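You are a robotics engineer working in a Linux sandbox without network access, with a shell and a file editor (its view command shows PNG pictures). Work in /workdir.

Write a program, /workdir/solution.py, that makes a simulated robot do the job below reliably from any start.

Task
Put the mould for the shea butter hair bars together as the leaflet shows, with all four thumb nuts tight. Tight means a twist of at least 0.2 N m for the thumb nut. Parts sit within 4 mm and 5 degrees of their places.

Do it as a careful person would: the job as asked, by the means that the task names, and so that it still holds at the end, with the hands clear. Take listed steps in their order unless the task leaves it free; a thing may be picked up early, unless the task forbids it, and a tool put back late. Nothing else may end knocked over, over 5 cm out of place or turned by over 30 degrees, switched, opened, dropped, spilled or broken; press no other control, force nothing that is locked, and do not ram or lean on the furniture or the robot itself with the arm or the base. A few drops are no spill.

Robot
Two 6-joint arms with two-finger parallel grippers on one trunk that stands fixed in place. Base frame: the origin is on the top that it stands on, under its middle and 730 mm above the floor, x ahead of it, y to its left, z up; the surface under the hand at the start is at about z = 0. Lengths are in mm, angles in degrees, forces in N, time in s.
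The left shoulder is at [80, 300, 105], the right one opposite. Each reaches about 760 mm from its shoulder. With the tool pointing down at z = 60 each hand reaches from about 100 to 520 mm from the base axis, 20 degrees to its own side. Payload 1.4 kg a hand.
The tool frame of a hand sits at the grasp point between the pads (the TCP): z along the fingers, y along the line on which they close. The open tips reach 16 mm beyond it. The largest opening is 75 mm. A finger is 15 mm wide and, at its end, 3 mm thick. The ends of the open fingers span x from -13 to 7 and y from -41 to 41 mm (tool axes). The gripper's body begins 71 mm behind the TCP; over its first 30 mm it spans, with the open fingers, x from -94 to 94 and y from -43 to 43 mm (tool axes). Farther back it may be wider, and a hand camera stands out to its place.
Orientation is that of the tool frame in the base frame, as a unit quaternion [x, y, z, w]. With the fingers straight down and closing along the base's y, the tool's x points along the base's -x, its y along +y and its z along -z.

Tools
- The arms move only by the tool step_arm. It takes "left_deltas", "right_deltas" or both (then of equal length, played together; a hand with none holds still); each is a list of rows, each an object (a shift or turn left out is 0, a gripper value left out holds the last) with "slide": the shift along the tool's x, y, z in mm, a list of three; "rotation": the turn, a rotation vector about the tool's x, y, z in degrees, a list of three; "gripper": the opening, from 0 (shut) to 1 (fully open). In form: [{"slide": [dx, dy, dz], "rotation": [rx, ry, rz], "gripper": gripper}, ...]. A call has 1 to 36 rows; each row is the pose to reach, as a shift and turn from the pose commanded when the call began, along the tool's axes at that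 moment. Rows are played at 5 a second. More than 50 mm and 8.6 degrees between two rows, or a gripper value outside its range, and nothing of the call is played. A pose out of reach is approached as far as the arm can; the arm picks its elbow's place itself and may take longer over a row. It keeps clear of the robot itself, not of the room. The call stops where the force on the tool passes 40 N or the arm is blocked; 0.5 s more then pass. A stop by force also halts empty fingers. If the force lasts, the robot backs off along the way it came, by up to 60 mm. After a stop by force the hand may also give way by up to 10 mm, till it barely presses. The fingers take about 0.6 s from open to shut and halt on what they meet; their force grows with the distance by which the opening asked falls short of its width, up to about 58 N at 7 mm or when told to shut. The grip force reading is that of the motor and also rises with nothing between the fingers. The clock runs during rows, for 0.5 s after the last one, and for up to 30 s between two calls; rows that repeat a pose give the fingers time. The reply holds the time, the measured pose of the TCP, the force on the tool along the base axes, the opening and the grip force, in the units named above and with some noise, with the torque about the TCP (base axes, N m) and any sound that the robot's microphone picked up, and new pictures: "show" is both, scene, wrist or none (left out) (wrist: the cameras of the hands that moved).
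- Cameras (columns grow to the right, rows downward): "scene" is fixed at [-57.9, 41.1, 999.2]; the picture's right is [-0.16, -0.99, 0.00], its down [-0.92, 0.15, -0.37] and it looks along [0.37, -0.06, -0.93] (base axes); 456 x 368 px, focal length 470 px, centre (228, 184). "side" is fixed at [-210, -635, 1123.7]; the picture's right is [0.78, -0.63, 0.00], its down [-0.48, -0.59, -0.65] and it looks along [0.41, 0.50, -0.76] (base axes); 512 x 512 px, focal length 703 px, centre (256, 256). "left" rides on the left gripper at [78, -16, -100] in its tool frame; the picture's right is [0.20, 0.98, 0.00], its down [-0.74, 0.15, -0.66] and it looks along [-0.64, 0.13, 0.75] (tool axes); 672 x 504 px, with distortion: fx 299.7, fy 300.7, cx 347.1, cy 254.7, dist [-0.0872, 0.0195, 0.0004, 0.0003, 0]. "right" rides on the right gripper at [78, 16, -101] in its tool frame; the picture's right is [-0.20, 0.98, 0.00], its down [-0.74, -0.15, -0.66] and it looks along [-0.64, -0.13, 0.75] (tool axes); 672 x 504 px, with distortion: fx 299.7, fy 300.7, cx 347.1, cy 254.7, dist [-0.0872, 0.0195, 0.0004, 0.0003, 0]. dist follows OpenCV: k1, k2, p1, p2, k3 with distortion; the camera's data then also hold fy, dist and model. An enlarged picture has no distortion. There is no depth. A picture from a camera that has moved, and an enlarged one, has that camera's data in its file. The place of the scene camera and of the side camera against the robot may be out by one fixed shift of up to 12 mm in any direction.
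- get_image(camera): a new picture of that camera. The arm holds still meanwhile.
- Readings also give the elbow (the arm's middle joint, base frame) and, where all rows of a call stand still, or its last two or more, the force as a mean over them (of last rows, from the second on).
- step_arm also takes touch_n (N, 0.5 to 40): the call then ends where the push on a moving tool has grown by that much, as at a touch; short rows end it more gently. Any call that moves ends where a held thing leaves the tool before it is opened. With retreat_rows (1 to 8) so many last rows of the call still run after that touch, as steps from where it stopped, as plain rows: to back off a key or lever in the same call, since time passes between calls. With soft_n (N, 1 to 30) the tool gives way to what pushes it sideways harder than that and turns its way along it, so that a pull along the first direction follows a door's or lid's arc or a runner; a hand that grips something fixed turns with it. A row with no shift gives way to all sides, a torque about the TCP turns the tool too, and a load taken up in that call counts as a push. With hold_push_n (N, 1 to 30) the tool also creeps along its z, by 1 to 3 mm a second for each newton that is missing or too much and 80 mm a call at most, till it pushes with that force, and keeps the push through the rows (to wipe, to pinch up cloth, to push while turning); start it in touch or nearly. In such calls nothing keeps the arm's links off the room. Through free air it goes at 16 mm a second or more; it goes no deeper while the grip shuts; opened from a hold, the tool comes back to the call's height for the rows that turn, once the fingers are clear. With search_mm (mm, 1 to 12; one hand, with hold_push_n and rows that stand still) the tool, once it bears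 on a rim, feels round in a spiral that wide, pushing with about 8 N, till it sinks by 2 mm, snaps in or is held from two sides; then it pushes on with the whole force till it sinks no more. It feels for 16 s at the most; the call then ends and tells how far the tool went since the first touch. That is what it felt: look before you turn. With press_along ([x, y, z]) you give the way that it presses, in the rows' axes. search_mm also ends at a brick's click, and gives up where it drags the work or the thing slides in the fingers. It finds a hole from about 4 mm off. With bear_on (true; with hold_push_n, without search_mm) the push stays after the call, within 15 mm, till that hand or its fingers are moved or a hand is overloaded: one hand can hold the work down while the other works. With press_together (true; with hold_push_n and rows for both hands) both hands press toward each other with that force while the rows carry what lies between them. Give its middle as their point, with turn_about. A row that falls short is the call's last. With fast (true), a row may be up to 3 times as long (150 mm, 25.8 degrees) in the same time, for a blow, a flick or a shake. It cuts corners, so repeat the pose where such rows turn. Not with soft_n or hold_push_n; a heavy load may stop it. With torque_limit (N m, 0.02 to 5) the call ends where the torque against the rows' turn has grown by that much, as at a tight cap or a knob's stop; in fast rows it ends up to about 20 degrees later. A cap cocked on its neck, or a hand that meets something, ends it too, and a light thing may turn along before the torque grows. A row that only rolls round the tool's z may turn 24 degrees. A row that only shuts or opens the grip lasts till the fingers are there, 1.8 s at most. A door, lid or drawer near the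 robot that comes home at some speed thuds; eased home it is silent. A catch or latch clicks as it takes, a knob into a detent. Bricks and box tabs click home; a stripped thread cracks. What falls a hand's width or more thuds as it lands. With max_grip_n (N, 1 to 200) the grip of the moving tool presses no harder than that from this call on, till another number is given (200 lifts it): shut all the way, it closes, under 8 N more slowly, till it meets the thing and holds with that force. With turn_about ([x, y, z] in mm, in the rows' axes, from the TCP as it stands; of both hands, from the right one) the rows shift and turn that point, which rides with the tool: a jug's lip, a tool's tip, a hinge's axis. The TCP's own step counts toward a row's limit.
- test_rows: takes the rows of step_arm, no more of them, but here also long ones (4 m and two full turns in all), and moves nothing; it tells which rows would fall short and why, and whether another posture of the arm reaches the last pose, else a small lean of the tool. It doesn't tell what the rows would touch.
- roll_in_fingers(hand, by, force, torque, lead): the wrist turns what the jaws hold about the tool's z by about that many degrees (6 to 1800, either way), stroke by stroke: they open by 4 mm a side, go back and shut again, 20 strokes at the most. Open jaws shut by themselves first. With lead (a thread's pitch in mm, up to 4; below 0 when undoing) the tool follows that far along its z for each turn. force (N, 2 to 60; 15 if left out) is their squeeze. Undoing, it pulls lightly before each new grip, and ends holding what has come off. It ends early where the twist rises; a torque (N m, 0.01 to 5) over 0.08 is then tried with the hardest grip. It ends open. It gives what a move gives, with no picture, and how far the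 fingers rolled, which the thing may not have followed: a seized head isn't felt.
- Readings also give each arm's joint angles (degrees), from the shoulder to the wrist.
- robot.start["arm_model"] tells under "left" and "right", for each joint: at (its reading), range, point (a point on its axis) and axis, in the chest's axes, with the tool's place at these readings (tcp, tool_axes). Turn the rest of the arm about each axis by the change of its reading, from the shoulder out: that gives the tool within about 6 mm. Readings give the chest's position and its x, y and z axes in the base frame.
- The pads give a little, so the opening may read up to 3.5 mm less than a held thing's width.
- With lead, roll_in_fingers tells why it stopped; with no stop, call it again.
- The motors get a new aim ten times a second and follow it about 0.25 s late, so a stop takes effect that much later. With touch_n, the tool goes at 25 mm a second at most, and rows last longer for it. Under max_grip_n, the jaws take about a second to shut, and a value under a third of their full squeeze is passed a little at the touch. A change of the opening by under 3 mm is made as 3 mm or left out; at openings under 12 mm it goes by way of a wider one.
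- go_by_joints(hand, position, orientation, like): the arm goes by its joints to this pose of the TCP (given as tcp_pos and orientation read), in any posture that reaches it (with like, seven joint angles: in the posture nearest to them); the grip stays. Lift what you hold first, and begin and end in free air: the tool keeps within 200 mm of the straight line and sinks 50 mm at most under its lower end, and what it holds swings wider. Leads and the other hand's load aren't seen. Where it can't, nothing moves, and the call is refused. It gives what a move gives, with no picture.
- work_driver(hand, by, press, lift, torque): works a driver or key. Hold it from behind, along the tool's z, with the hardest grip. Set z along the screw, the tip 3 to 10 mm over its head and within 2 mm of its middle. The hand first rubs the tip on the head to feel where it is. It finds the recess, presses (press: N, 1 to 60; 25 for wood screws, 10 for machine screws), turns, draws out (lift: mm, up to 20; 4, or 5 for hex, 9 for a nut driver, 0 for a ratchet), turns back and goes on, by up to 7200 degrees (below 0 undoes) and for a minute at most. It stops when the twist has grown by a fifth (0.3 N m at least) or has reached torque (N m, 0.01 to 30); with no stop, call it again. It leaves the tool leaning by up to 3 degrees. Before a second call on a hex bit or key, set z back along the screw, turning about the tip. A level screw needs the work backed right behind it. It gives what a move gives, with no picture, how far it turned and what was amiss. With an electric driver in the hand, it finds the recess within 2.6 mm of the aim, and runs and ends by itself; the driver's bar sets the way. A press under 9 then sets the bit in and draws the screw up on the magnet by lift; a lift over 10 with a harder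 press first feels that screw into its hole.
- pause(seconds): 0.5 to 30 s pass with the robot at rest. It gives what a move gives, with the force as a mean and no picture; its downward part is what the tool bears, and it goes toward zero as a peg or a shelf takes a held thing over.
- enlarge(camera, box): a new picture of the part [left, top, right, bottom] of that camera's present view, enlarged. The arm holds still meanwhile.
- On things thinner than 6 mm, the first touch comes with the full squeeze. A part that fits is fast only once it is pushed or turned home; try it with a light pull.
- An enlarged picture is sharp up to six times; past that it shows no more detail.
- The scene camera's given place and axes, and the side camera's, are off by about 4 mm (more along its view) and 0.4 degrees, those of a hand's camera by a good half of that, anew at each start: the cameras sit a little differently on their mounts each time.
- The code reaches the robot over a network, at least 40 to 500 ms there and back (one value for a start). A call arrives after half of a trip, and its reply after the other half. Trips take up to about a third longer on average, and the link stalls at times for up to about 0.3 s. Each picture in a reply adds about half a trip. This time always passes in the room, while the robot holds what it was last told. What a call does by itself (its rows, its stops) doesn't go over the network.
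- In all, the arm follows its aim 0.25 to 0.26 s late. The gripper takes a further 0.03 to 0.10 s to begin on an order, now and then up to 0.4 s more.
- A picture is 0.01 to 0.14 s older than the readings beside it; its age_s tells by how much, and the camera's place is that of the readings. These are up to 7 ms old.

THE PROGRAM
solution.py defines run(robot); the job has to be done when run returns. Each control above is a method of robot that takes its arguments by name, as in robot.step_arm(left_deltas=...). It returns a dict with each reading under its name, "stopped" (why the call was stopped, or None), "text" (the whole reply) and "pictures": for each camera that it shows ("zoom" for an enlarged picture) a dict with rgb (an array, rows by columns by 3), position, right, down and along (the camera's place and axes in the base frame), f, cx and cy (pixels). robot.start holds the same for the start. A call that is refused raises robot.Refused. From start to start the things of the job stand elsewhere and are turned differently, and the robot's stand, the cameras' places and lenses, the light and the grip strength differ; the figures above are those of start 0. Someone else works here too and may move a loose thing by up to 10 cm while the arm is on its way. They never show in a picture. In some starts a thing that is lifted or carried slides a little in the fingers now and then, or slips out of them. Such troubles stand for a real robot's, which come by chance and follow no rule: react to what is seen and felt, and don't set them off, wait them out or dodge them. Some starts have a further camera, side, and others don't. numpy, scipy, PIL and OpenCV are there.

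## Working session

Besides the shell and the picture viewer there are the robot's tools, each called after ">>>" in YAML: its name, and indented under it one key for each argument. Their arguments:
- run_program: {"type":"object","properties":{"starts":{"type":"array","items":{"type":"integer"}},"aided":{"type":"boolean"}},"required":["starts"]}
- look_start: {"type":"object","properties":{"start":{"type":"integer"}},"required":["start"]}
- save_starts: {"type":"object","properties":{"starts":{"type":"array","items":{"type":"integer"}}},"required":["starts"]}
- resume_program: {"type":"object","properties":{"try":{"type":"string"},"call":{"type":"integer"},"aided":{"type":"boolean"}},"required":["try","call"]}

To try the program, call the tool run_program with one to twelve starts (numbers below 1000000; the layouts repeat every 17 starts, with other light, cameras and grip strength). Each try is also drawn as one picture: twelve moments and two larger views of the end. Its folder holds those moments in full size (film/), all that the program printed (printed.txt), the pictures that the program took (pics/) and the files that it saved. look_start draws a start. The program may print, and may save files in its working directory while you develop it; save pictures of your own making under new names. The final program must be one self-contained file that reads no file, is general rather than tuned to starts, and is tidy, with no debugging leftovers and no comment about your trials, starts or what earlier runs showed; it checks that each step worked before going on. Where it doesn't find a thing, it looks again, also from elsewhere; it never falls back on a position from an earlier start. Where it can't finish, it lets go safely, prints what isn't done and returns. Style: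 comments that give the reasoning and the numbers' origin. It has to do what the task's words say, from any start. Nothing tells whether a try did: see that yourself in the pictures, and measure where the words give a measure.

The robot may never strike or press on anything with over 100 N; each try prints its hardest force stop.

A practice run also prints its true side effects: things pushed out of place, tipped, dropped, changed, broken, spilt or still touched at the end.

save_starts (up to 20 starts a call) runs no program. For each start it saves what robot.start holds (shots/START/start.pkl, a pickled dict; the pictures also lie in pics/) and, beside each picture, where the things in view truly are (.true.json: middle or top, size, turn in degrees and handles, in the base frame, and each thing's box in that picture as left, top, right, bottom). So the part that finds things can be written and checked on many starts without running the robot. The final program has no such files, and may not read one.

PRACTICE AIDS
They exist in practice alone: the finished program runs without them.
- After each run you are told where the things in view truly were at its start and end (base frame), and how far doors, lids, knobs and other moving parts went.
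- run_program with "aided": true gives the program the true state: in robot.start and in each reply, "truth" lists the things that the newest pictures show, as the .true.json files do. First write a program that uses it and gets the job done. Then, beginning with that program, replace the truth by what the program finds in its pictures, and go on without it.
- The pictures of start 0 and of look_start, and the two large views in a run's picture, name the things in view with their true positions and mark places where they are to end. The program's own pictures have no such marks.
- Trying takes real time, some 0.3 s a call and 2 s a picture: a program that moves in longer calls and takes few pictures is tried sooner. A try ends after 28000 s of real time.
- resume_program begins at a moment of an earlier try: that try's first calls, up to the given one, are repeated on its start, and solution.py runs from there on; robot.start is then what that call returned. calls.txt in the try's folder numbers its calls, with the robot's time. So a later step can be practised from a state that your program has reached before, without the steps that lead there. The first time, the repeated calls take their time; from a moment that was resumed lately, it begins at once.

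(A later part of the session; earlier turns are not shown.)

```bash
cd /workdir; cat src/e_arm.py src/f_find.py
```

```text
# ----------------------------------------------------------------------------------------------
# One arm: where it truly is, the room that it takes, and how to move it in spite of its friction.
# ----------------------------------------------------------------------------------------------
FULLY_OPEN = 75.0
FINGER_TIP = 16.0
# A finger's cross-section, measured on pictures: tool z, least x, greatest x, thickness.
FINGER = np.array([(16, -6.6, 7.3, 2.8), (-12, -28, 7.8, 7.2), (-26, -45, 8, 13), (-41, -66, 8.4, 19),
                   (-48, -96, 8.5, 22), (-70, -96, 10, 25)])


def finger_balls():
    """Balls (x, y, z, radius) that fill the finger at +y when the hand is shut, the corners of its heel first."""
    balls = [(-90, y, -54, 9) for y in (6, 19)]
    for z in (14.3, 10, 5, -1, -8, -17, -28, -42, -57):
        low, high, thick = [np.interp(-z, -FINGER[:, 0], FINGER[:, i]) for i in (1, 2, 3)]
        balls += [(x, thick / 2, z, thick / 2) for x in np.linspace(low + thick / 2, high - thick / 2, 4 + (z < -50))]
    return np.array(balls)


def finger_solids(side):
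    """A finger for the hand's own camera, a little larger all round, so that its outline is not taken for a part's."""
    levels = [[(x, side * y, z + 1.5 * (z > 0)) for x in (low - 1.5, high + 1.5) for y in (-1, thick + 1.5)]
              for z, low, high, thick in FINGER]
    return stacked([hull_planes(sum(levels[first:last], [])) for first, last in ((0, 2), (1, 4), (4, 6))])


FINGER_BALLS, FINGER_SOLIDS = finger_balls(), {side: finger_solids(side) for side in (-1, 1)}
# The gripper's body from 71 mm behind the TCP, its camera's bracket, and the motor on the roll axis at x = -44.
BODY_BALLS = np.array([(x, y, -91, 22) for x in (-72, -40, -8) for y in (-60, -20, 20, 60)]
                      + [(-87, y, -78, 9) for y in (-30, 0, 30)]
                      + [(35, 0, -115, 24), (-44, 0, -135, 45)], float)
CAMERA_RADIUS, LINK_BALLS = 22.0, 13
BODY_SOLID = box_planes((-94, -80, -140), (13, 80, -61))[None]


def hand_balls(opening):
    finger = FINGER_BALLS + (0, opening / 2, 0, 0)
    return np.vstack([finger, finger * (1, -1, 1, 1), BODY_BALLS])


# A joint's true angle is its reading plus four terms: an offset, a sag per 300 mm of lever arm, and a give and a
# play under the motor's pull. The fifth row is the shift and tilt of the arm's foot. The guesses and their spreads
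# come from comparing the readings with the hand's pictures.
ARM_ERRORS = np.array([[0, 0.5, 0.2, 0, 0, 0], [0, 0.2, 0, 1.6, 1.1, 0], [-0.1, -0.03, -0.04, -0.1, -0.1, -0.03],
                       [-0.14, 0, 0, -0.03, -0.06, -0.03], [0, 0, -0.5, 0, -1, 0]])
ARM_SPREADS = np.array([[0.9, 0.7, 0.6, 1.9, 1.7, 2.5], [0, 0.4, 0.4, 1, 1, 0.3], [0.05, 0.02, 0.03, 0.05, 0.05, 0.04],
                        [0.07, 0.01, 0.01, 0.05, 0.06, 0.05], [4.5, 4.5, 2, 0.25, 0.45, 0]])
UNEXPLAINED = np.array([0.8, 0.8, 0.8, 0.2, 0.2, 0.2])    # what those terms leave; it changes over some 150 mm
# A moving joint trails its aim by a friction band that widens with the load; apart from that it hangs off its aim
# by a bias. Per joint: band, band per 300 mm of lever arm, bias, bias per 300 mm. They are learnt as the arm moves.
TRAIL = np.array([[0.7, 0, 0, 0], [0.45, 1.05, 0, 0], [0.5, 0.7, 0, 0], [1.25, 0.3, 0, 0], [1.15, 0.3, 0, 0], [1.05, 0, 0, 0]])


class Arm:
    """A member of the filter like a frame: its slots hold the joints' errors, and the tool's frame rides on it."""

    def __init__(self, robot, world, name):
        self.robot, self.world, self.name = robot, world, name
        self.kinematics = Kinematics(robot.start["arm_model"][name], np.array(robot.start["chest position"]))
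        self.errors, self.slots = ARM_ERRORS, world.enrol(self, ARM_SPREADS.ravel())
        self.foot = pose((*self.kinematics.base, 0))
        self.trail, self.trail_doubt = TRAIL.copy(), np.tile(np.diag([0.3, 0.3, 0.3, 0.3]) ** 2, (6, 1, 1))
        self.aim, self.aim_known, self.held = self.kinematics.zero, False, None
        self.note(robot.start)
        self.tool = Frame(world, self, np.eye(4), UNEXPLAINED)
        picture = robot.start["pictures"][name]
        self.camera = Frame(world, self.tool, inverse(self.read_pose) @ camera_pose(picture), [1.5, 1.5, 3, 0.16, 0.16, 0.16])
        self.first_view = View(picture, self.camera)
        outline = Thing(world, name)    # the open fingers in the first picture tell how the camera sits on its mount
        outline.put(self.tool, np.eye(4), np.zeros(6))
        measure(world, self.first_view, [outline])
        TRACE("say", f"mount {self.camera.local[:3, 3]} match {outline.match:.2f}")  # DBG
        self.post = self.aside()    # where it waits while the other arm works
        world.arms.append(self)

    # Where it is
    def note(self, reply):
        """Takes in the readings. The TCP's is finer (0.1 mm) than the joints' (0.04 degrees), so both are used."""
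        self.reply, self.opening = reply, reply[self.name + "_width"]
        position = np.array(reply[self.name + "_tcp_pos"])
        turn = Rotation.from_quat(reply[self.name + "_orientation"]).as_rotvec(degrees=True)
        self.read_pose = pose(position, turn)
        q = np.array(reply[self.name + "_joint angles"])[Kinematics.REAL]
        J = jacobian(self.kinematics.chain(q), position)[:3]
        miss = position - self.kinematics.forward(q)[:3, 3]
        self.reading = q + J.T @ np.linalg.solve(J @ J.T + (0.1 / 0.04) ** 2 * np.eye(3), miss)
        lead = np.clip(self.aim - self.reading, -5, 5)
        self.terms = np.array([np.ones(6), self.levers(q), lead, np.tanh(lead / 0.25)])
        self.correct(self.errors, np.zeros(self.errors.size))

    def levers(self, q):
        """The lever arm of the hand's weight about each joint, in units of 300 mm."""
        T, points, axes = self.kinematics.chain(q)
        weight = T[..., :3, :3] @ (-30, 0, -100) + T[..., :3, 3]
        return -cross(axes, weight[..., None, :] - points)[..., 2] / 300

    def state(self):
        return self.errors

    def correct(self, errors, by):
        self.errors = errors + by.reshape(errors.shape)
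        self.q = self.reading + (self.errors[:4] * self.terms).sum(0)
        self.stand = self.foot @ pose(self.errors[4, :3], self.errors[4, 3:]) @ shifted(np.eye(4), -self.foot[:3, 3])
        self.links = self.chain(self.q)

    def chain(self, q):
        T, points, axes = self.kinematics.chain(q)
        return self.stand @ T, apply(self.stand, points), axes @ self.stand[:3, :3].T

    def pose(self):
        return self.links[0]

    def motion(self):
        G = np.zeros((6, len(self.world.doubt)))
        J = jacobian(self.links, np.zeros(3)) * np.c_[[1, 1, 1] + [math.radians(1)] * 3]
        G[:, self.slots] = np.hstack([J * term for term in self.terms] + [own_motion(self.foot)])
        return G

    def posture(self, T):
        """The true joint angles for a tool pose, or for a stack of them."""
        return self.kinematics.solve(inverse(self.stand) @ T @ inverse(self.tool.local))

    def tool_at(self, q):
        return self.chain(q)[0] @ self.tool.local

    def as_read(self, q):
        return q - self.errors[0] - self.errors[1] * self.levers(q)

    def leeway(self, q):
        """Degrees to the nearest end of a joint's range; -99 out of reach. A nearly straight elbow counts as one."""
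        q = self.as_read(q)
        low = np.maximum(self.kinematics.low, [-180, -180, 28, -180, 0, -180])
        return np.nan_to_num(np.minimum(q - low, self.kinematics.high - q).min(-1), nan=-99)

    def balls(self, q, opening, extra=np.zeros((0, 4))):
        """Centres and radii of balls that fill the hand, further balls in the tool's frame, and the arm's links."""
        T, points, _ = self.chain(q)
        hand = np.vstack([hand_balls(opening), (*self.camera.local[:3, 3] - 7 * UP, CAMERA_RADIUS), extra])
        shares = np.array([0.25, 0.5, 0.75, 1])[:, None]
        links = [points[..., i:i + 1, :] * (1 - shares) + points[..., i + 1:i + 2, :] * shares for i in (1, 2, 3)]
        centres = np.concatenate([apply(T @ self.tool.local, hand[:, :3])] + links + [points[..., 5:, :]], -2)
        return centres, np.r_[hand[:, 3], np.full(LINK_BALLS, 48.0)]

    def hides(self, camera, points):
        eye = camera.pose()[:3, 3]
        rays = (points - eye) / np.linalg.norm(points - eye, axis=1)[:, None]
        if camera is not self.camera:
            centres, radii = self.balls(self.q, self.opening)
            along = rays @ (centres - eye).T
            return ((along > 0) & (along < np.linalg.norm(points - eye, axis=1)[:, None] + radii)
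                    & (((centres - eye) ** 2).sum(1) - along ** 2 < (radii + 4) ** 2)).any(1)
        back = inverse(self.tool.pose())
        eye, far = apply(back, eye), apply(back, eye + 400 * rays)
        out = blocked(eye, far, BODY_SOLID)
        for side, solids in FINGER_SOLIDS.items():
            jaw = np.array([0, side * self.opening / 2, 0])
            out |= blocked(eye - jaw, far - jaw, solids)
        return out

    def view(self, points=None):
        """A picture from the hand's camera; of these points (base frame), an enlarged one."""
        if points is None:
            return View(self.robot.get_image(camera=self.name)["pictures"][self.name], self.camera)
        whole = self.first_view
        pixels, size = whole.project(apply(inverse(self.camera.pose()), points)), np.array([whole.width, whole.height])
        half = np.clip(np.ptp(pixels, axis=0) / 2 + 8, size / 10, size / 2)    # no more than five times
        middle = np.clip((pixels.min(0) + pixels.max(0)) / 2, half, size - half)
        box = np.r_[middle - half, middle + half].round().astype(int).tolist()
        return View(self.robot.enlarge(camera=self.name, box=box)["pictures"]["zoom"], self.camera)

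    # How it moves
    def moved(self, reply, way):
        """Takes in a reply after a way of so many mm. What the model leaves unexplained fades and is drawn anew."""
        for arm in self.world.arms:    # an arm at rest creeps by millimetres
            arm.note(reply)
        kept, slots = math.exp(-way / 150), self.tool.slots
        self.tool.local = blend(np.eye(4), self.tool.local, kept)
        self.world.doubt[slots, :] *= kept
        self.world.doubt[:, slots] *= kept
        self.tool.loosen(UNEXPLAINED * math.sqrt(1.12 - kept ** 2))
        TRACE("move", self)  # DBG

    def regain(self):
        """Rows count from the commanded pose, which no reading tells. go_by_joints sets it to a known one."""
        if not self.aim_known:
            aim = self.within_range(self.reading)
            T = self.kinematics.forward(aim)
            reply = self.robot.go_by_joints(hand=self.name, position=T[:3, 3].tolist(),
                                            orientation=Rotation.from_matrix(T[:3, :3]).as_quat().tolist())
            self.aim, self.aim_known = aim, True
            self.moved(reply, 5)

    def within_range(self, aims):
        """The robot cuts an aim off about a degree before the end of a joint's range."""
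        return np.clip(aims, self.kinematics.low + 1.4, self.kinematics.high - 1.4)

    def deltas(self, aims, opening):
        """The rows that lead from the first of these aims through the others."""
        poses = self.kinematics.forward(aims)
        steps = inverse(poses[0]) @ poses[1:]
        grip = {} if opening is None else {"gripper": min(1.0, opening / FULLY_OPEN)}
        return {self.name + "_deltas": [{"slide": step[:3, 3].tolist(), "rotation": turn.tolist(), **grip}
                                        for step, turn in zip(steps, turn_of(steps))]}

    def allowed(self, postures, opening):
        """Whether the robot would go through these postures; it keeps a wide berth of its own body."""
        self.regain()
        high = self.drawn_in(postures[0][0] * self.kinematics.signs[0], 300, 250)
        aims = np.vstack([np.linspace(self.aim, high, 8), np.linspace(high, self.as_read(postures[0]), 6)[1:-1],
                          self.as_read(np.array(postures))])
        try:
            text = self.robot.test_rows(**self.deltas(self.within_range(aims), opening))["text"]
        except self.robot.Refused:
            return True
        return "short" not in text or "other arm" in text    # the true way there keeps clear of the other arm

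    def play(self, aims, opening=None, **options):
        """Sends the motors through these aims, a row each, with rows put between where a step would be refused."""
        rows, stride = [self.aim], 3 if options.get("fast") else 1
        for aim in self.within_range(np.array(aims)):
            distance, angle = gap(self.kinematics.forward(rows[-1]), self.kinematics.forward(aim))
            rows += list(np.linspace(rows[-1], aim, 2 + int(max(distance / 47, angle / 8.1) / stride))[1:])
        for first in range(1, len(rows), 36):
            part = np.array(rows[first - 1:first + 36])
            reply = self.robot.step_arm(**self.deltas(part, opening), **options)
            distance, angle = gap(*self.kinematics.forward(part[[0, -1]]))
            self.aim = part[-1]
            if reply["stopped"] or "short" in reply["text"]:
                self.interrupted(reply, distance + 2 * angle)
                raise Stopped(f"the {self.name} arm stopped: {reply['stopped'] or 'it fell short'}")
            self.moved(reply, distance + 2 * angle)

    def interrupted(self, reply, way):
        """After a call that ended by itself, the aim is about where the arm is."""
        self.aim, self.aim_known = np.array(reply[self.name + "_joint angles"])[Kinematics.REAL], False
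        self.moved(reply, way)

    def trail_terms(self, q, senses):
        levers = self.levers(q)
        return np.stack([senses, senses * np.abs(levers), np.ones_like(levers), levers], -1)

    def aims_for(self, q, senses):
        """The aims at which the joints, moving in these senses (0: at rest), come to be at q."""
        return self.as_read(q) + (self.trail_terms(q, senses) * self.trail).sum(-1)

    def follow(self, path, opening=None, free=True, **options):
        """Goes through these postures, a row each. Every moving joint is aimed ahead by its friction band; at the
        end the aims go back to the middle of the bands, where friction holds the joints still."""
        path = np.vstack([self.q, path])
        steps = np.diff(path, axis=0)
        senses = np.sign(steps) * (np.abs(steps) > 0.02 * np.abs(steps).max(1)[:, None]) * (np.abs(steps).sum(0) > 0.12)
        aims = self.aims_for(path[1:], senses)
        self.play([self.aims_for(path[0], 0.8 * senses[0]), *aims, aims[-1], self.aims_for(path[-1], np.zeros(6))],
                  opening, **options)
        last_run = (steps * np.cumprod((senses == senses[-1])[::-1], axis=0)[::-1]).sum(0)
        TRACE("follow", self, path[-1], senses[-1], last_run)  # DBG
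        if free:
            self.learn(path[-1], senses[-1], (np.abs(last_run) > 0.8) & (senses[-1] != 0))

    def learn(self, goal, senses, moved):
        """Corrects the bands and biases of the joints that moved by how far from their goal they stopped."""
        terms, misses, aims = self.trail_terms(goal, senses), goal - self.q, self.aims_for(goal, senses)
        for j in np.flatnonzero(moved & (np.abs(misses) < 1.5) & (self.within_range(aims) == aims)):
            doubt = self.trail_doubt[j] + 0.05 ** 2 * np.eye(4)
            gain = doubt @ terms[j] / (terms[j] @ doubt @ terms[j] + 0.15 ** 2)    # joints stop 0.15 degrees apart
            self.trail[j] += gain * misses[j]
            self.trail_doubt[j] = doubt - np.outer(gain, terms[j] @ doubt)

    def go(self, postures, step=36.0, opening=None, free=True):
        """Goes by the joints through these postures, step mm (or a sixth as many degrees) a row, and eases to a stop."""
        path = [self.q]
        for i, q in enumerate(postures):
            distance, angle = gap(self.tool_at(path[-1]), self.tool_at(q))
            rows = max(distance, 5 * angle, 6 * np.abs(q - path[-1]).max()) / step
            shares = np.linspace(0, 1, 2 + int(rows))[1:]
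            if i == len(postures) - 1:
                shares = np.r_[shares[:-1], 1 - np.array([0.45, 0.15, 0]) * shares[0]]
            path += list(path[-1] + shares[:, None] * (q - path[-1]))
        self.follow(path[1:], opening, free)

    def straight(self, T, step=12.0, opening=None, free=True):
        start = self.tool.pose()
        shares = np.linspace(0, 1, 2 + int(gap(start, T)[0] / step))[1:]
        postures = self.posture(np.array([blend(start, T, share) for share in shares]))
        if np.isnan(postures).any():
            raise Trouble(f"out of the {self.name} arm's reach")
        self.go(postures, 1.05 * step, opening, free)

    def nudge(self, by):
        """Turns joints by a fraction of a degree. They would stick and then jump, so they are swung to and fro
        about the goal, less each time; that leaves them within about 0.15 degrees of it."""
        q, senses = self.q + by, np.sign(by)
        swings = np.repeat([1.45, -1.28, 1.14, -1.0, 0.85], 2)
        self.play([self.aims_for(q, swing * senses) for swing in (*swings, 0)])
        TRACE("say", f"nudge {by[3:].round(2).tolist()} left {(q - self.q).round(2).tolist()} trail {self.trail[3:].round(2).tolist()}")  # DBG
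        self.learn(q, np.zeros(6), senses != 0)

    def grip(self, opening, force=200, relax=False):
        """Moves the fingers; a force of 200 is no limit. With relax, the arm first stops pushing on what it holds."""
        aim = self.aims_for(self.q, np.zeros(6)) if relax else self.aim
        self.play([aim] * (4 if force == 200 else 6), opening, max_grip_n=force)

    def drawn_in(self, bearing, radius=240.0, height=190.0):
        """A posture with the hand close to the arm's base and high enough to carry any part over all others."""
        turned = flat_pose(*self.kinematics.base, 0, bearing)
        return self.kinematics.solve(turned @ pose((radius, 0, height), (0, 162, 0)))

    def aside(self, bearing=95.0, *place):
        """Drawn in and turned by so much toward the arm's own side."""
        return self.drawn_in(bearing * np.sign(self.kinematics.base[1]), *place)


def camera_pose(picture):
    return pose(picture["position"], turn_of(np.c_[picture["right"], picture["down"], picture["along"]]))


# ----------------------------------------------------------------------------------------------
# Finding a thing whose place is not known.
# ----------------------------------------------------------------------------------------------
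HALF_TURN = flat_pose(0, 0, 0, 180)


def at_rest(kind, turn=(0, 0, 0)):
    """The pose of a thing that is turned like this and rests on the table with its middle over the origin."""
    shape, T = SHAPES[kind], pose(turn=turn)
    return shifted(T, np.abs(T[2, :3]) @ shape.size / 2 * UP - T[:3, :3] @ shape.middle)


def top_face(kind, rest):
    """Of the face that shows most from above: its middle, points on its rim, the rim's way and its outward
    normal at each, and the face's two sizes."""
    shape = SHAPES[kind]
    axis = int(np.argmax(np.abs(rest[2, :3]) / shape.size))
    (a, b), (u, v) = np.delete(shape.size, axis), np.delete(rest[:3, :3], axis, 1).T
    middle = apply(rest, shape.middle) + rest[:3, axis] * math.copysign(shape.size[axis] / 2, rest[2, axis])
    if kind == "nut" and axis == 2:
        outward = np.array([math.cos(t) * u + math.sin(t) * v for t in np.radians(np.arange(0, 360, 30))])
        return middle, middle + a / 2 * outward, cross(UP, outward), outward, (a, b)
    rim = [(middle + side * out * far / 2 + share * way * length, way, side * out)
           for way, length, out, far in ((u, a, v, b), (v, b, u, a)) for side in (-1, 1)
           for share in np.linspace(-0.5, 0.5, 2 * int(np.clip(length / 25, 2, 7)) + 1)[1::2]]
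    return (middle, *np.transpose(rim, (1, 0, 2)), (a, b))


def sweep(world, view, kind, rest, low, high):
    """Lays a thing's top face all over this stretch of the table, at all turns. Returns (score, pose) for the
    places where its colour is inside and not outside and there are edges along its rim, the best first."""
    middle, rim, ways, outward, sizes = top_face(kind, rest)
    colour, back = SHAPES[kind].colour, inverse(view.camera.pose())
    points = np.vstack([rim, rim + 4 * ways, rim - min(8, min(sizes) / 3) * outward, rim + 8 * outward]).astype(np.float32)
    step = float(np.clip(min(sizes) / 2.5, 8, 16))
    turn_step = min(360.0, math.degrees(step / (max(sizes) / 2)))
    places = np.stack(np.meshgrid(*[np.arange(a, b, step) for a, b in zip(low, high)]), -1).reshape(-1, 2)
    seen = apply(back, np.c_[places, np.zeros(len(places))] + middle)
    keep = view.shows(seen, -20)
    scale = view.focal[0] / np.median(seen[keep, 2]) if keep.any() else 1.0
    maps = view.maps([colour], max(1.5, 0.6 * step * scale))
    places = places[keep & (look_up(maps, DIRECTIONS, np.clip(view.project(seen), 12, (view.width - 12, view.height - 12))) > 0.25)]
    yaws = [0] if kind == "nut" and rest[2, 2] ** 2 > 0.5 else np.arange(0, 180 if abs(rest[2, :3]).max() > 0.99 else 360, turn_step)
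    tries = np.array([(x, y, yaw) for yaw in yaws for x, y in places], np.float32).reshape(-1, 3)

    def score(some):
        flat = (points[:, 0] + 1j * points[:, 1]) * np.exp(1j * np.radians(some[:, 2:])) + some[:, :1] + 1j * some[:, 1:2]
        where = np.stack([flat.real, flat.imag, np.broadcast_to(points[:, 2], flat.shape)], -1)
        on, ahead, inside, outside = np.split(view.project(apply(back, where)), 4, 1)
        edges = look_up(maps, (direction_bin(ahead - on) + DIRECTIONS // 2) % DIRECTIONS, on).mean(1)
        inside, outside = look_up(maps, DIRECTIONS, inside).mean(1), look_up(maps, DIRECTIONS, outside).mean(1)
        return inside * (2 * edges + (0 if colour == "grey" else 1 - outside))

    def best_apart(distance, most):
        scores = np.concatenate([score(tries[i:i + 4000]) for i in range(0, len(tries), 4000)])
        order, chosen = np.argsort(-scores)[:3000], []
        while len(order) and len(chosen) < most:
            chosen.append(order[0])
            order = order[np.linalg.norm(tries[order, :2] - tries[order[0], :2], axis=1) > distance]
        return tries[chosen], scores[chosen]

    if not len(tries):
        return []
    for share in (0.5, 0.25):
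        tries = np.repeat(best_apart(2 * share * step, 60)[0], 40, 0)
        tries = tries + share * world.random.normal(size=tries.shape) * (step, step, turn_step * (len(yaws) > 1))
        maps = view.maps([colour], max(1.5, 0.6 * share * step * scale))
    return [(s, flat_pose(x, y, 0, yaw) @ rest) for (x, y, yaw), s in zip(*best_apart(0.8 * min(sizes) + 5, 30))]


def taken(world, view, T, shape):
    """Whether a thing with this pose would be inside or behind one that is known already."""
    middle = apply(T, shape.middle)
    for other in world.present():
        inside = np.abs(apply(inverse(other.pose()), middle) - other.shape.middle) < other.shape.size / 2 + (5, 5, 12)
        if inside.all():
            return True
    return world.hidden(view, (middle + np.abs(T[2, :3]) @ shape.size / 2 * UP)[None])[0]


def face_grooves(world, view, thing):
    """Turns a wall round if the picture has the grooves' mouths along the other edge of its top. They differ in
    colour from the top beside them; plain wood does not. Returns whether it turned the wall."""
    notches = np.array(thing.shape.notches)
    rows = np.array([notches * (side, side, 1) + (x, 0, 0.2) for side in (1, -1) for x in (0, -9, 9)])
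    where = apply(thing.pose(), rows)
    seen = apply(inverse(view.camera.pose()), where)
    clear = (view.shows(seen) & ~world.hidden(view, where.reshape(-1, 3)).reshape(rows.shape[:2])).reshape(2, 3, -1).all(1)
    if not clear.any(1).all():
        return False
    logs = np.log(view.read(view.smooth, view.project(seen)) + 10).reshape(2, 3, -1, 3)
    contrast = np.linalg.norm(logs[:, 0] - logs[:, 1:].mean(1), axis=-1)
    own, other = (contrast * clear).sum(1) / clear.sum(1)
    TRACE("grooves", thing.kind, own, other)  # DBG
    if other > 1.5 * own + 0.03:
        thing.turn_round()
        return True
    return False


def find(world, view, thing, riders, rests, low, high):
    """Searches the picture for a thing between these corners of the table, and checks the likeliest places with
    the whole shape and what rides on it. Returns whether it was found."""
    for member in [thing] + riders:
        member.known = False
    guesses = [guess for rest in rests for guess in sweep(world, view, thing.kind, rest, low, high)]
    guesses = [T for _, T in sorted(guesses, key=lambda g: -g[0]) if not taken(world, view, T, thing.shape)][:5]
    saved, best, best_state = world.save(), 0.5, None    # wrong places score below 0.45, right ones above 0.6
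    for T in guesses:
        for turned in (T, T @ HALF_TURN) if riders else (T,):
            thing.lie(turned, 5, 4)
            for rider in riders:
                rider.known = True
            measure(world, view, [thing] + riders)
            if thing.agrees() and thing.shape.notches and face_grooves(world, view, thing):
                measure(world, view, [thing])
            seen = [t for t in [thing] + riders if t.in_view()]
            quality = np.mean([t.match * min(1.0, t.fill / 0.7) for t in seen]) if thing.agrees() else 0
            TRACE("guess", thing.kind, thing.pose(), thing.count, thing.match, thing.fill, quality)  # DBG
            if quality > best:
                best, best_state = quality, world.save()
            world.restore(saved)
        if best > 0.7:
            break
    world.restore(best_state or saved)
    for member in [thing] + riders:
        member.known = best_state is not None
    return thing.known


def whole_view(robot, name, camera):
    """A fixed camera's picture at twice its size, put together from four enlarged quarters."""
    height, width = robot.start["pictures"][name]["rgb"].shape[:2]
    tiles = [[robot.enlarge(camera=name, box=[left, top, left + width // 2, top + height // 2])["pictures"]["zoom"]
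              for left in (0, width // 2)] for top in (0, height // 2)]
    return View({**tiles[0][0], "rgb": np.vstack([np.hstack([tile["rgb"] for tile in row]) for row in tiles])}, camera)
```

```bash
cd /workdir; cat src/g_plan.py src/h_survey.py
```

```text
# ----------------------------------------------------------------------------------------------
# Planning: how a hand can take a part, and by which way it goes.
# ----------------------------------------------------------------------------------------------
CARRY_HEIGHT = 108.0    # 20 mm above a nut that stands on its stud
CARRY_MARGIN = 18.0     # the arm cuts corners by about that much
# Where the fingertips go on a part: along it, and above its underside. On a cross divider they stay on the tab,
# above the long divider, or beside the tab, in the cell between that divider and the wall.
FINGER_PLACES = {"wall": [(x, 25) for x in (0, 20, -20, 45, -45)], "end": [(x, 29) for x in (0, 16, -16)],
                 "long": [(x, 28) for x in (20, -20)], "cross": [(0, 47), (24, 32), (-24, 32)],
                 "bar": [(x, 3) for x in (0, 18, -18, 36, -36)], "nut": [(0, 3)]}
PAD_X = -2.0    # the middle of a finger's width, 7 mm up from its tip


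class Grasps:
    """The tool's poses in a part's frame: across its thickness, either way round, upright or leaning along it."""

    def __init__(self, kind):
        size, rows = SHAPES[kind].size, []
        for yaw, lean, (along, height) in itertools.product(range(0, 360, 20 if kind == "nut" else 180),
                                                            range(-50, 41, 10), FINGER_PLACES[kind]):
            G = flat_pose(0, 0, 0, yaw) @ pose(turn=(0, 180 - lean, 0))
            *tips, pad = apply(G, [(x, 0, FINGER_TIP) for x in (*FINGER[0, 1:3], PAD_X)])
            G = shifted(G, (along - pad[0], -pad[1], height - min(tip[2] for tip in tips)))
            outside = np.maximum(np.abs(apply(G, BODY_BALLS[:, :3]) - SHAPES[kind].middle) - size / 2, 0)
            if (np.linalg.norm(outside, axis=1) - BODY_BALLS[:, 3]).min() < 8:    # the gripper's body would meet the part
                continue
            # A positive lean brings the hand's camera down, from where it judges distances less well.
            cost = (lean / (18 if lean > 0 else 30)) ** 2 + (7 * along / size[0]) ** 2
            rows.append((G, cost, size[2] - height + 8, kind != "nut" or lean == 0))
        # rise: up to where the tips are 8 mm over the part. final: a nut has to be held straight to be turned.
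        self.poses, self.costs, self.rises, self.final = [np.array(column) for column in zip(*rows)]


GRASPS = {kind: Grasps(kind) for kind in FINGER_PLACES}


def hull_points(shape):
    """Points at most 20 mm apart on and in the boxes that a thing takes up."""
    return np.vstack([middle + np.array(list(itertools.product(*[np.linspace(-h, h, 2 + int(h / 10)) for h in half])))
                      for middle, half in shape.room])


class Room:
    """All that one arm has to keep clear of, as boxes. For planning, the other arm is taken to be at its post."""

    def __init__(self, arm, without=(), loaded=True, planning=False):
        self.arm, world = arm, arm.world
        boxes = [(pose((0, 0, 500)), (28, 28, 500))]    # the camera's pole
        for other in world.arms:
            boxes.append((pose((*other.kinematics.base, 0)), (36, 100, 8)))    # the plate that it stands on
            if other is not arm:
                q = other.post if planning else other.q
                links = other.balls(q, 0)[0][-LINK_BALLS::2]
                boxes += [(pose(centre), (48, 48, 48)) for centre in [(*other.kinematics.base, 60), *links]]
                boxes.append((other.tool_at(q) @ pose((0, 0, -70)), (105, 90, 95)))    # its hand
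        boxes += [(thing.pose() @ pose(middle), half) for thing in world.present()
                  if thing not in without and thing is not arm.held for middle, half in thing.shape.room]
        backs = inverse(np.array([T for T, _ in boxes])).astype(np.float32)
        self.turns, self.shifts = backs[:, :3, :3].reshape(-1, 3).T, backs[:, :3, 3].ravel()
        self.halves = np.array([half for _, half in boxes], np.float32).ravel()
        self.load = np.zeros((0, 4))
        if arm.held and loaded:
            points = apply(arm.held.local, hull_points(arm.held.shape))
            self.load = np.c_[points, np.zeros(len(points))]

    def distances(self, points):
        """From each point to the nearest box."""
        squares = []
        for some in np.array_split(points.reshape(-1, 3).astype(np.float32), points.size // 3000 + 1):
            outside = np.maximum(np.abs(some @ self.turns + self.shifts) - self.halves, 0) ** 2
            squares.append((outside[:, 0::3] + outside[:, 1::3] + outside[:, 2::3]).min(1))
        return np.sqrt(np.concatenate(squares)).reshape(points.shape[:-1])

    def clearance(self, q, opening):
        """For each posture, three gaps: from the arm with its load to the boxes, from the hand with its load to
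        the arm's own foot, shoulder and upper arm, and down to the table."""
        centres, radii = self.arm.balls(q, opening, self.load)
        hand, points = centres[..., :-LINK_BALLS, None, :], self.arm.chain(q)[1]
        foot, shoulder, elbow = points[..., 0, :], points[..., 1, :], points[..., 2, :]
        own = np.stack([foot - 30 * UP, foot] + [shoulder + share * (elbow - shoulder) for share in (0, 0.15, 0.3)], -2)
        # The radii are those within which the robot refuses to move its hand, as test_rows tells them.
        own = np.linalg.norm(hand - own[..., None, :, :], axis=-1) - (52, 52, 53, 34, 30)
        return ((self.distances(centres) - radii).min(-1), (own.min(-1) - radii[:-LINK_BALLS]).min(-1),
                (centres[..., 2] - radii).min(-1))

    def strain(self, q, opening):
        """What each posture costs: nothing well inside the joints' ranges and far from all things, infinity at them."""
        leeway = self.arm.leeway(q)
        costs, fit = np.full(leeway.shape, np.inf), leeway > 2
        if fit.any():
            things, own, height = self.clearance(q[fit], opening)
            sums = 6 * ramp(leeway[fit], 9, 2) ** 2 + 6 * ramp(things, 10, 0) ** 2 + 12 * ramp(own, 20, -25) ** 2
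            costs[fit] = np.where((things > 0.5) & (own > -25) & (height > 0.5), sums, np.inf)
        return costs

    def costs(self, kind, tools, rise):
        """What each of these tool poses on a part costs, if the hand has to stay straight for rise mm above it."""
        postures = self.arm.posture(np.array([tools, shifted(tools, np.multiply.outer(rise, UP))]))
        postures[:, self.arm.leeway(postures).min(0) <= 2] = np.nan
        reach = np.linalg.norm(tools[..., :2, 3] - self.arm.kinematics.base, axis=-1)    # friction shows more far out
        return self.strain(postures, SHAPES[kind].size[1] + 6).max(0) + (reach / 400) ** 4

    def column(self, T, opening):
        """Postures above a tool pose, 15 mm apart, up to the height for carrying. They go straight up as far as may
        be: higher up the wrist cannot keep the tool upright, and beside the shoulder the hand has to move outward."""
        arm, postures = self.arm, []
        leans, outs = np.array(list(itertools.product((0, 2, 4, 7, 11), (0, 6, 14, 24, -6, -14)))).T
        while len(postures) < 16:
            outward = unit((T[:3, 3] - (*arm.kinematics.base, 0)) * (1, 1, 0))
            options = np.array([pose(T[:3, 3] + 15 * UP + out * outward, lean * cross(outward, UP)) @ shifted(T, -T[:3, 3])
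                                for lean, out in zip(leans, outs)])
            q = arm.posture(options)
            things, own, height = np.nan_to_num(self.clearance(q, opening))
            costs = (np.maximum(4 - arm.leeway(q), 0) ** 2 + np.maximum(12 - own, 0) / 4 + 2 * np.maximum(3 - things, 0)
                     + leans / 8 + np.abs(outs) / 8 * (1 if postures else 4))
            best = np.argmin(costs)
            if arm.leeway(q[best]) < 0:
                break
            T = options[best]
            postures.append(q[best])
            if height[best] > CARRY_HEIGHT:
                break
        if not postures:
            raise Trouble(f"the {arm.name} arm has no room to rise there")
        return postures

    def way(self, goal, opening):
        """Postures that lead from where the arm is to the goal: straight by the joints, or else with the base's turn
        made first or last, or with the hand drawn in. If none of these is free, the best one is bent until it is."""
        arm, ends = self.arm, np.array([self.arm.q, goal])
        wanted = np.minimum(CARRY_MARGIN, np.min(self.clearance(ends, opening), 1) - 1)

        def lack(vias):
            path = np.array([ends[0], *vias, goal])
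            samples = np.vstack([np.linspace(a, b, 2 + int(np.abs(b - a).max() / 2)) for a, b in zip(path, path[1:])])
            return (wanted - np.min(self.clearance(samples, opening), 1)).max()

        ways = [[], [np.r_[goal[0], arm.q[1:]]], [np.r_[arm.q[0], goal[1:]]]]
        for place in ((240, 190), (300, 250), (220, 270)):
            first, last = [np.r_[arm.drawn_in(q[0] * arm.kinematics.signs[0], *place)[:5], q[5]] for q in ends]
            ways += [[(first + last) / 2], [first], [last], [first, last]]
        best, least = None, np.inf
        for attempt in range(len(ways) + 200):
            if attempt < len(ways):
                vias = ways[attempt]
            else:
                vias = np.array([best[0], best[-1]]) if len(best) else np.linspace(*ends, 4)[1:3]
                vias = arm.within_range(vias + arm.world.random.normal(size=(2, 6)) * arm.world.random.uniform(2, 14))
            lacking = lack(vias)
            if lacking < least:
                best, least = vias, lacking
            if least <= 0:
                break
        if least > 12:
            raise Trouble(f"the {arm.name} arm has no free way")
        return [*best, goal]

    def opening_for(self, kind, T):
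        """An opening that leaves the fingers as much room toward the part as toward its neighbours, 3 to 9 mm a side."""
        narrow = SHAPES[kind].size[1] + 6
        fingers = hand_balls(narrow)[:2 * len(FINGER_BALLS)]
        gap_then = (self.distances(apply(T, fingers[:, :3])) - fingers[:, 3]).min()
        return max(14.0, narrow + float(np.clip(gap_then - 3, 0, 12)))


# ----------------------------------------------------------------------------------------------
# The bench: the things on it, and looking for them.
# ----------------------------------------------------------------------------------------------
TABLE = (-120, -800), (760, 950)                  # the corners of all that the arms could reach
BACK = (380, -800), (760, 950)                    # an easel cannot stand nearer, among the arms and the work
IN_RACK = [0.8, 0.4, 0.2, 1.2, 0.2, 0.4]          # a part's play in its slot
# Bearing and radius of the hands while the fixed cameras look. Behind the robot they hide least; what they do
# hide shows in one of the other stances.
STANCES = [(140, 400), (95, 240), (30, 200)]
# Points that span the room over the base in which the parts go in.
WORK_ROOM = np.array(list(itertools.product((-120, 0, 120), (-75, 0, 75), (0, 130))))


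class Bench:
    def __init__(self, robot):
        self.robot, self.world = robot, World()
        self.arms = [Arm(robot, self.world, name) for name in ("left", "right")]
        self.cameras = {name: Frame(self.world, None, camera_pose(picture), [8, 8, 10, 0.45, 0.45, 0.45])
                        for name, picture in robot.start["pictures"].items() if name in ("scene", "side")}
        self.leaflets = [Thing(self.world, "leaflet") for _ in range(2)]    # another job's leaflet stands beside ours
        self.block, self.base = Thing(self.world, "block"), Thing(self.world, "base")
        self.parts = [Thing(self.world, kind) for kind, _ in RACK]
        for part, (_, slot) in zip(self.parts, RACK):
            part.put(self.block, slot, IN_RACK)
        self.parts += [Thing(self.world, kind) for kind in ["wall"] * 2 + ["bar"] * 2 + ["nut"] * 4]
        self.overview, self.watched = None, None

    def riders(self, thing):
        return [part for part in self.parts if part.parent is thing]

    def missing(self):
        return [t for t in [self.block, self.base] + self.parts if not t.known and t.parent is None]

    def rise(self, arm):
        """Lifts a hand, with what it holds, to the height for carrying."""
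        arm.regain()
        room = Room(arm)
        if room.clearance(arm.q, arm.opening)[2] < CARRY_HEIGHT - 12:
            arm.go(room.column(arm.tool.pose(), arm.opening))

    def travel(self, arm, goal, opening=None):
        self.rise(arm)
        arm.go(Room(arm).way(goal, max(arm.opening, opening or 0)), opening=opening)

    def other(self, arm):
        return self.arms[arm is self.arms[0]]

    def withdraw(self, arm, goal):
        """Sends an arm to wait in this posture, with its fingers nearly shut. Returns whether it had to move."""
        away = np.abs(goal - arm.q).max() > 8
        if away:
            self.travel(arm, goal, 14)
        return away

    def lookout(self, arm):
        """A posture from which a hand's camera overlooks the mould while the other arm works there. The working
        hand's own camera sees too little of the base, past the part that it holds, to judge how far off it is."""
        room, middle, lens = Room(arm, planning=True), self.base.middle(), arm.first_view

        def costs(q):
            cameras, balls = arm.tool_at(q) @ arm.camera.local, arm.balls(q, 0)[0]
            seen = apply(inverse(cameras), apply(self.base.pose(), WORK_ROOM))
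            # The shut fingers stand in the picture like a roof, with its ridge 60 px above the middle.
            across, down = np.moveaxis(lens.project(seen) - lens.centre, -1, 0)
            unseen = np.max([abs(across) - 295, abs(down) - 225, np.minimum(down + 75, 175) - abs(across)], (0, 2))
            rays, links = middle - cameras[:, :3, 3], balls[:, -LINK_BALLS:] - cameras[:, None, :3, 3]
            far = np.linalg.norm(rays, axis=1)
            in_sight = np.einsum("nij,nj->ni", links, rays / far[:, None]) > 0.85 * np.linalg.norm(links, axis=2)
            things, own, height = room.clearance(q, 0)
            to_mould, to_other = [np.linalg.norm(balls[..., :2] - point, axis=2).min(1)
                                  for point in (middle[:2], self.other(arm).kinematics.base)]
            faults = (np.maximum(unseen, 0) / 60 + in_sight.any(1) + ramp(things, 70, 0) * 3 + ramp(own, 30, 0)
                      + ramp(height, 150, 0) * 6 + ramp(arm.leeway(q), 8, 0) + ramp(to_mould, 300, 0) ** 2 * 6
                      + ramp(to_other, 570, 300) ** 2 * 3 + ramp(-rays[:, 2] / far, 0.45, 0) ** 2 * 4)
            return 10 * faults + (far / 500) ** 2 + (((q - arm.aside(30)) / 200) ** 2).sum(1)

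        tries, spread = arm.aside(30)[None], np.array([45, 20, 20, 30, 40, 70])
        for count in (1500, 1500, 1000, 600, 400):
            tries = np.repeat(tries, count // len(tries), 0)
            tries = arm.within_range(tries + spread * self.world.random.normal(size=tries.shape))
            tries, spread = tries[np.argsort(costs(tries))[:20]], spread / 2
        return tries[0]

    def choose_posts(self):
        """Chooses where each arm waits, anew if the mould has been moved."""
        if self.watched is None or max(gap(self.watched, self.base.pose())) > 25:
            self.watched = self.base.pose()
            for arm in self.arms:
                arm.post = self.lookout(arm)

    def park(self):
        """The first move, made before anything is known: up and inward, which is away from all that stands here."""
        for arm in self.arms:
            arm.regain()
            arm.go([np.r_[arm.drawn_in(arm.q[0] * arm.kinematics.signs[0])[:5], arm.q[5]], arm.aside(STANCES[0][0])])

    def find_missing(self, view, low, high):
        for thing in self.missing():
            find(self.world, view, thing, self.riders(thing), [at_rest(thing.kind)], low, high)
        TRACE("view", self, view, "find")  # DBG

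    def survey(self):
        """Looks for all that is not known: with the fixed cameras first, then with each hand's all round its arm."""
        for stance in STANCES:
            for arm in self.arms:
                self.withdraw(arm, arm.aside(*stance))
            for name, camera in self.cameras.items():
                view = whole_view(self.robot, name, camera)
                if self.overview is None:
                    self.overview = view
                    for leaflet in self.leaflets:
                        find(self.world, view, leaflet, [], [at_rest("leaflet", (LEAFLET_SLOPE, 0, 0))], *BACK)
                        leaflet.known &= leaflet.pose()[0, 2] < -0.7    # a leaflet faces the robot
                else:
                    measure(self.world, view, self.world.present())
                self.find_missing(view, *TABLE)
                if not self.missing():
                    return
        for arm, other in (self.arms, self.arms[::-1]):
            self.withdraw(other, other.aside())
            for bearing in math.copysign(1, arm.kinematics.base[1]) * np.arange(-60, 101, 40):
                turned = flat_pose(*arm.kinematics.base, 0, bearing)
                self.travel(arm, arm.posture(turned @ pose((210, 0, 160), (0, 178, 0))))
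                view, middle = self.look(arm), apply(turned, (320, 0, 0))[:2]
                self.find_missing(view, middle - 240, middle + 240)
                if not self.missing():
                    return
        raise Hopeless("not found: " + ", ".join(NAMES[t.kind] for t in self.missing()))

    def look_at_load(self, arm, view):
        """If what a hand holds has slid in the fingers, takes that in."""
        world, part = self.world, arm.held
        saved, before = world.save(), part.local
        part.loosen([6, 0, 6, 0, 6, 0])
        measure(world, view, [part])
        distance, angle = gap(before, part.local)
        TRACE("say", f"in hand {distance:.1f} mm {angle:.1f} deg, match {part.match:.2f}")  # DBG
        if not part.agrees() or (distance < 2 and angle < 2):
            world.restore(saved)
        part.loosen([0.3, 0.02, 0.3, 0.02, 0.3, 0.02])

    def look(self, arm):
        """Measures all that a hand's camera shows."""
        view = arm.view()
        if arm.held:
            self.look_at_load(arm, view)
        measure(self.world, view, [t for t in self.world.present() if t.kind != "leaflet"])
        TRACE("view", self, view, arm.name)  # DBG
        return view

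    def sight(self, arm, thing):
        """Measures a thing with a hand's camera. If someone has moved it, looks for it: close by, then within
        the 100 mm that it may have gone and as far again as it is long, then all over the bench."""
        view = self.look(arm)
        if most_agree(thing.family()):
            return
        loose = thing.parent or thing
        loose.shove(8, 5)
        measure(self.world, view, loose.family())
        TRACE("view", self, view, "again")  # DBG
        if most_agree(thing.family()):
            return
        middle = loose.middle()[:2]
        find(self.world, view, loose, self.riders(loose), [at_rest(loose.kind)], middle - 150, middle + 150)
        TRACE("view", self, view, "refind")  # DBG
        raise Trouble(f"the {loose.kind} is not where it was")

    def check(self, arm, part):
        """Measures the mould and a part on or over it with the cameras of both hands. Returns whether one picture
        shows both where they are thought to be: only that proves how they stand to each other."""
        watcher, mould = self.other(arm), [t for t in self.base.family() if t is not part]
        own = arm.view()
        if arm.held:
            self.look_at_load(arm, own)
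        watched = watcher.view(apply(self.base.pose(), WORK_ROOM))
        watcher.tool.loosen([2, 2, 2, 0.4, 0.4, 0.4])
        saved = self.world.save()
        for doubt in (0, 1):
            arm.tool.loosen(doubt * np.array([8, 8, 8, 1.5, 1.5, 1.5]))
            self.base.shove(4 * doubt, 2 * doubt)
            seen = []
            for view in (watched, own):
                measure(self.world, view, mould + [part])
                TRACE("view", self, view, "own" if view is own else "watch")  # DBG
                seen.append((most_agree(mould), part.agrees()))
            if (True, True) in seen:
                return True
            self.world.restore(saved)
        if not seen[0][0]:
            self.sight(watcher, self.base)
        return False
```

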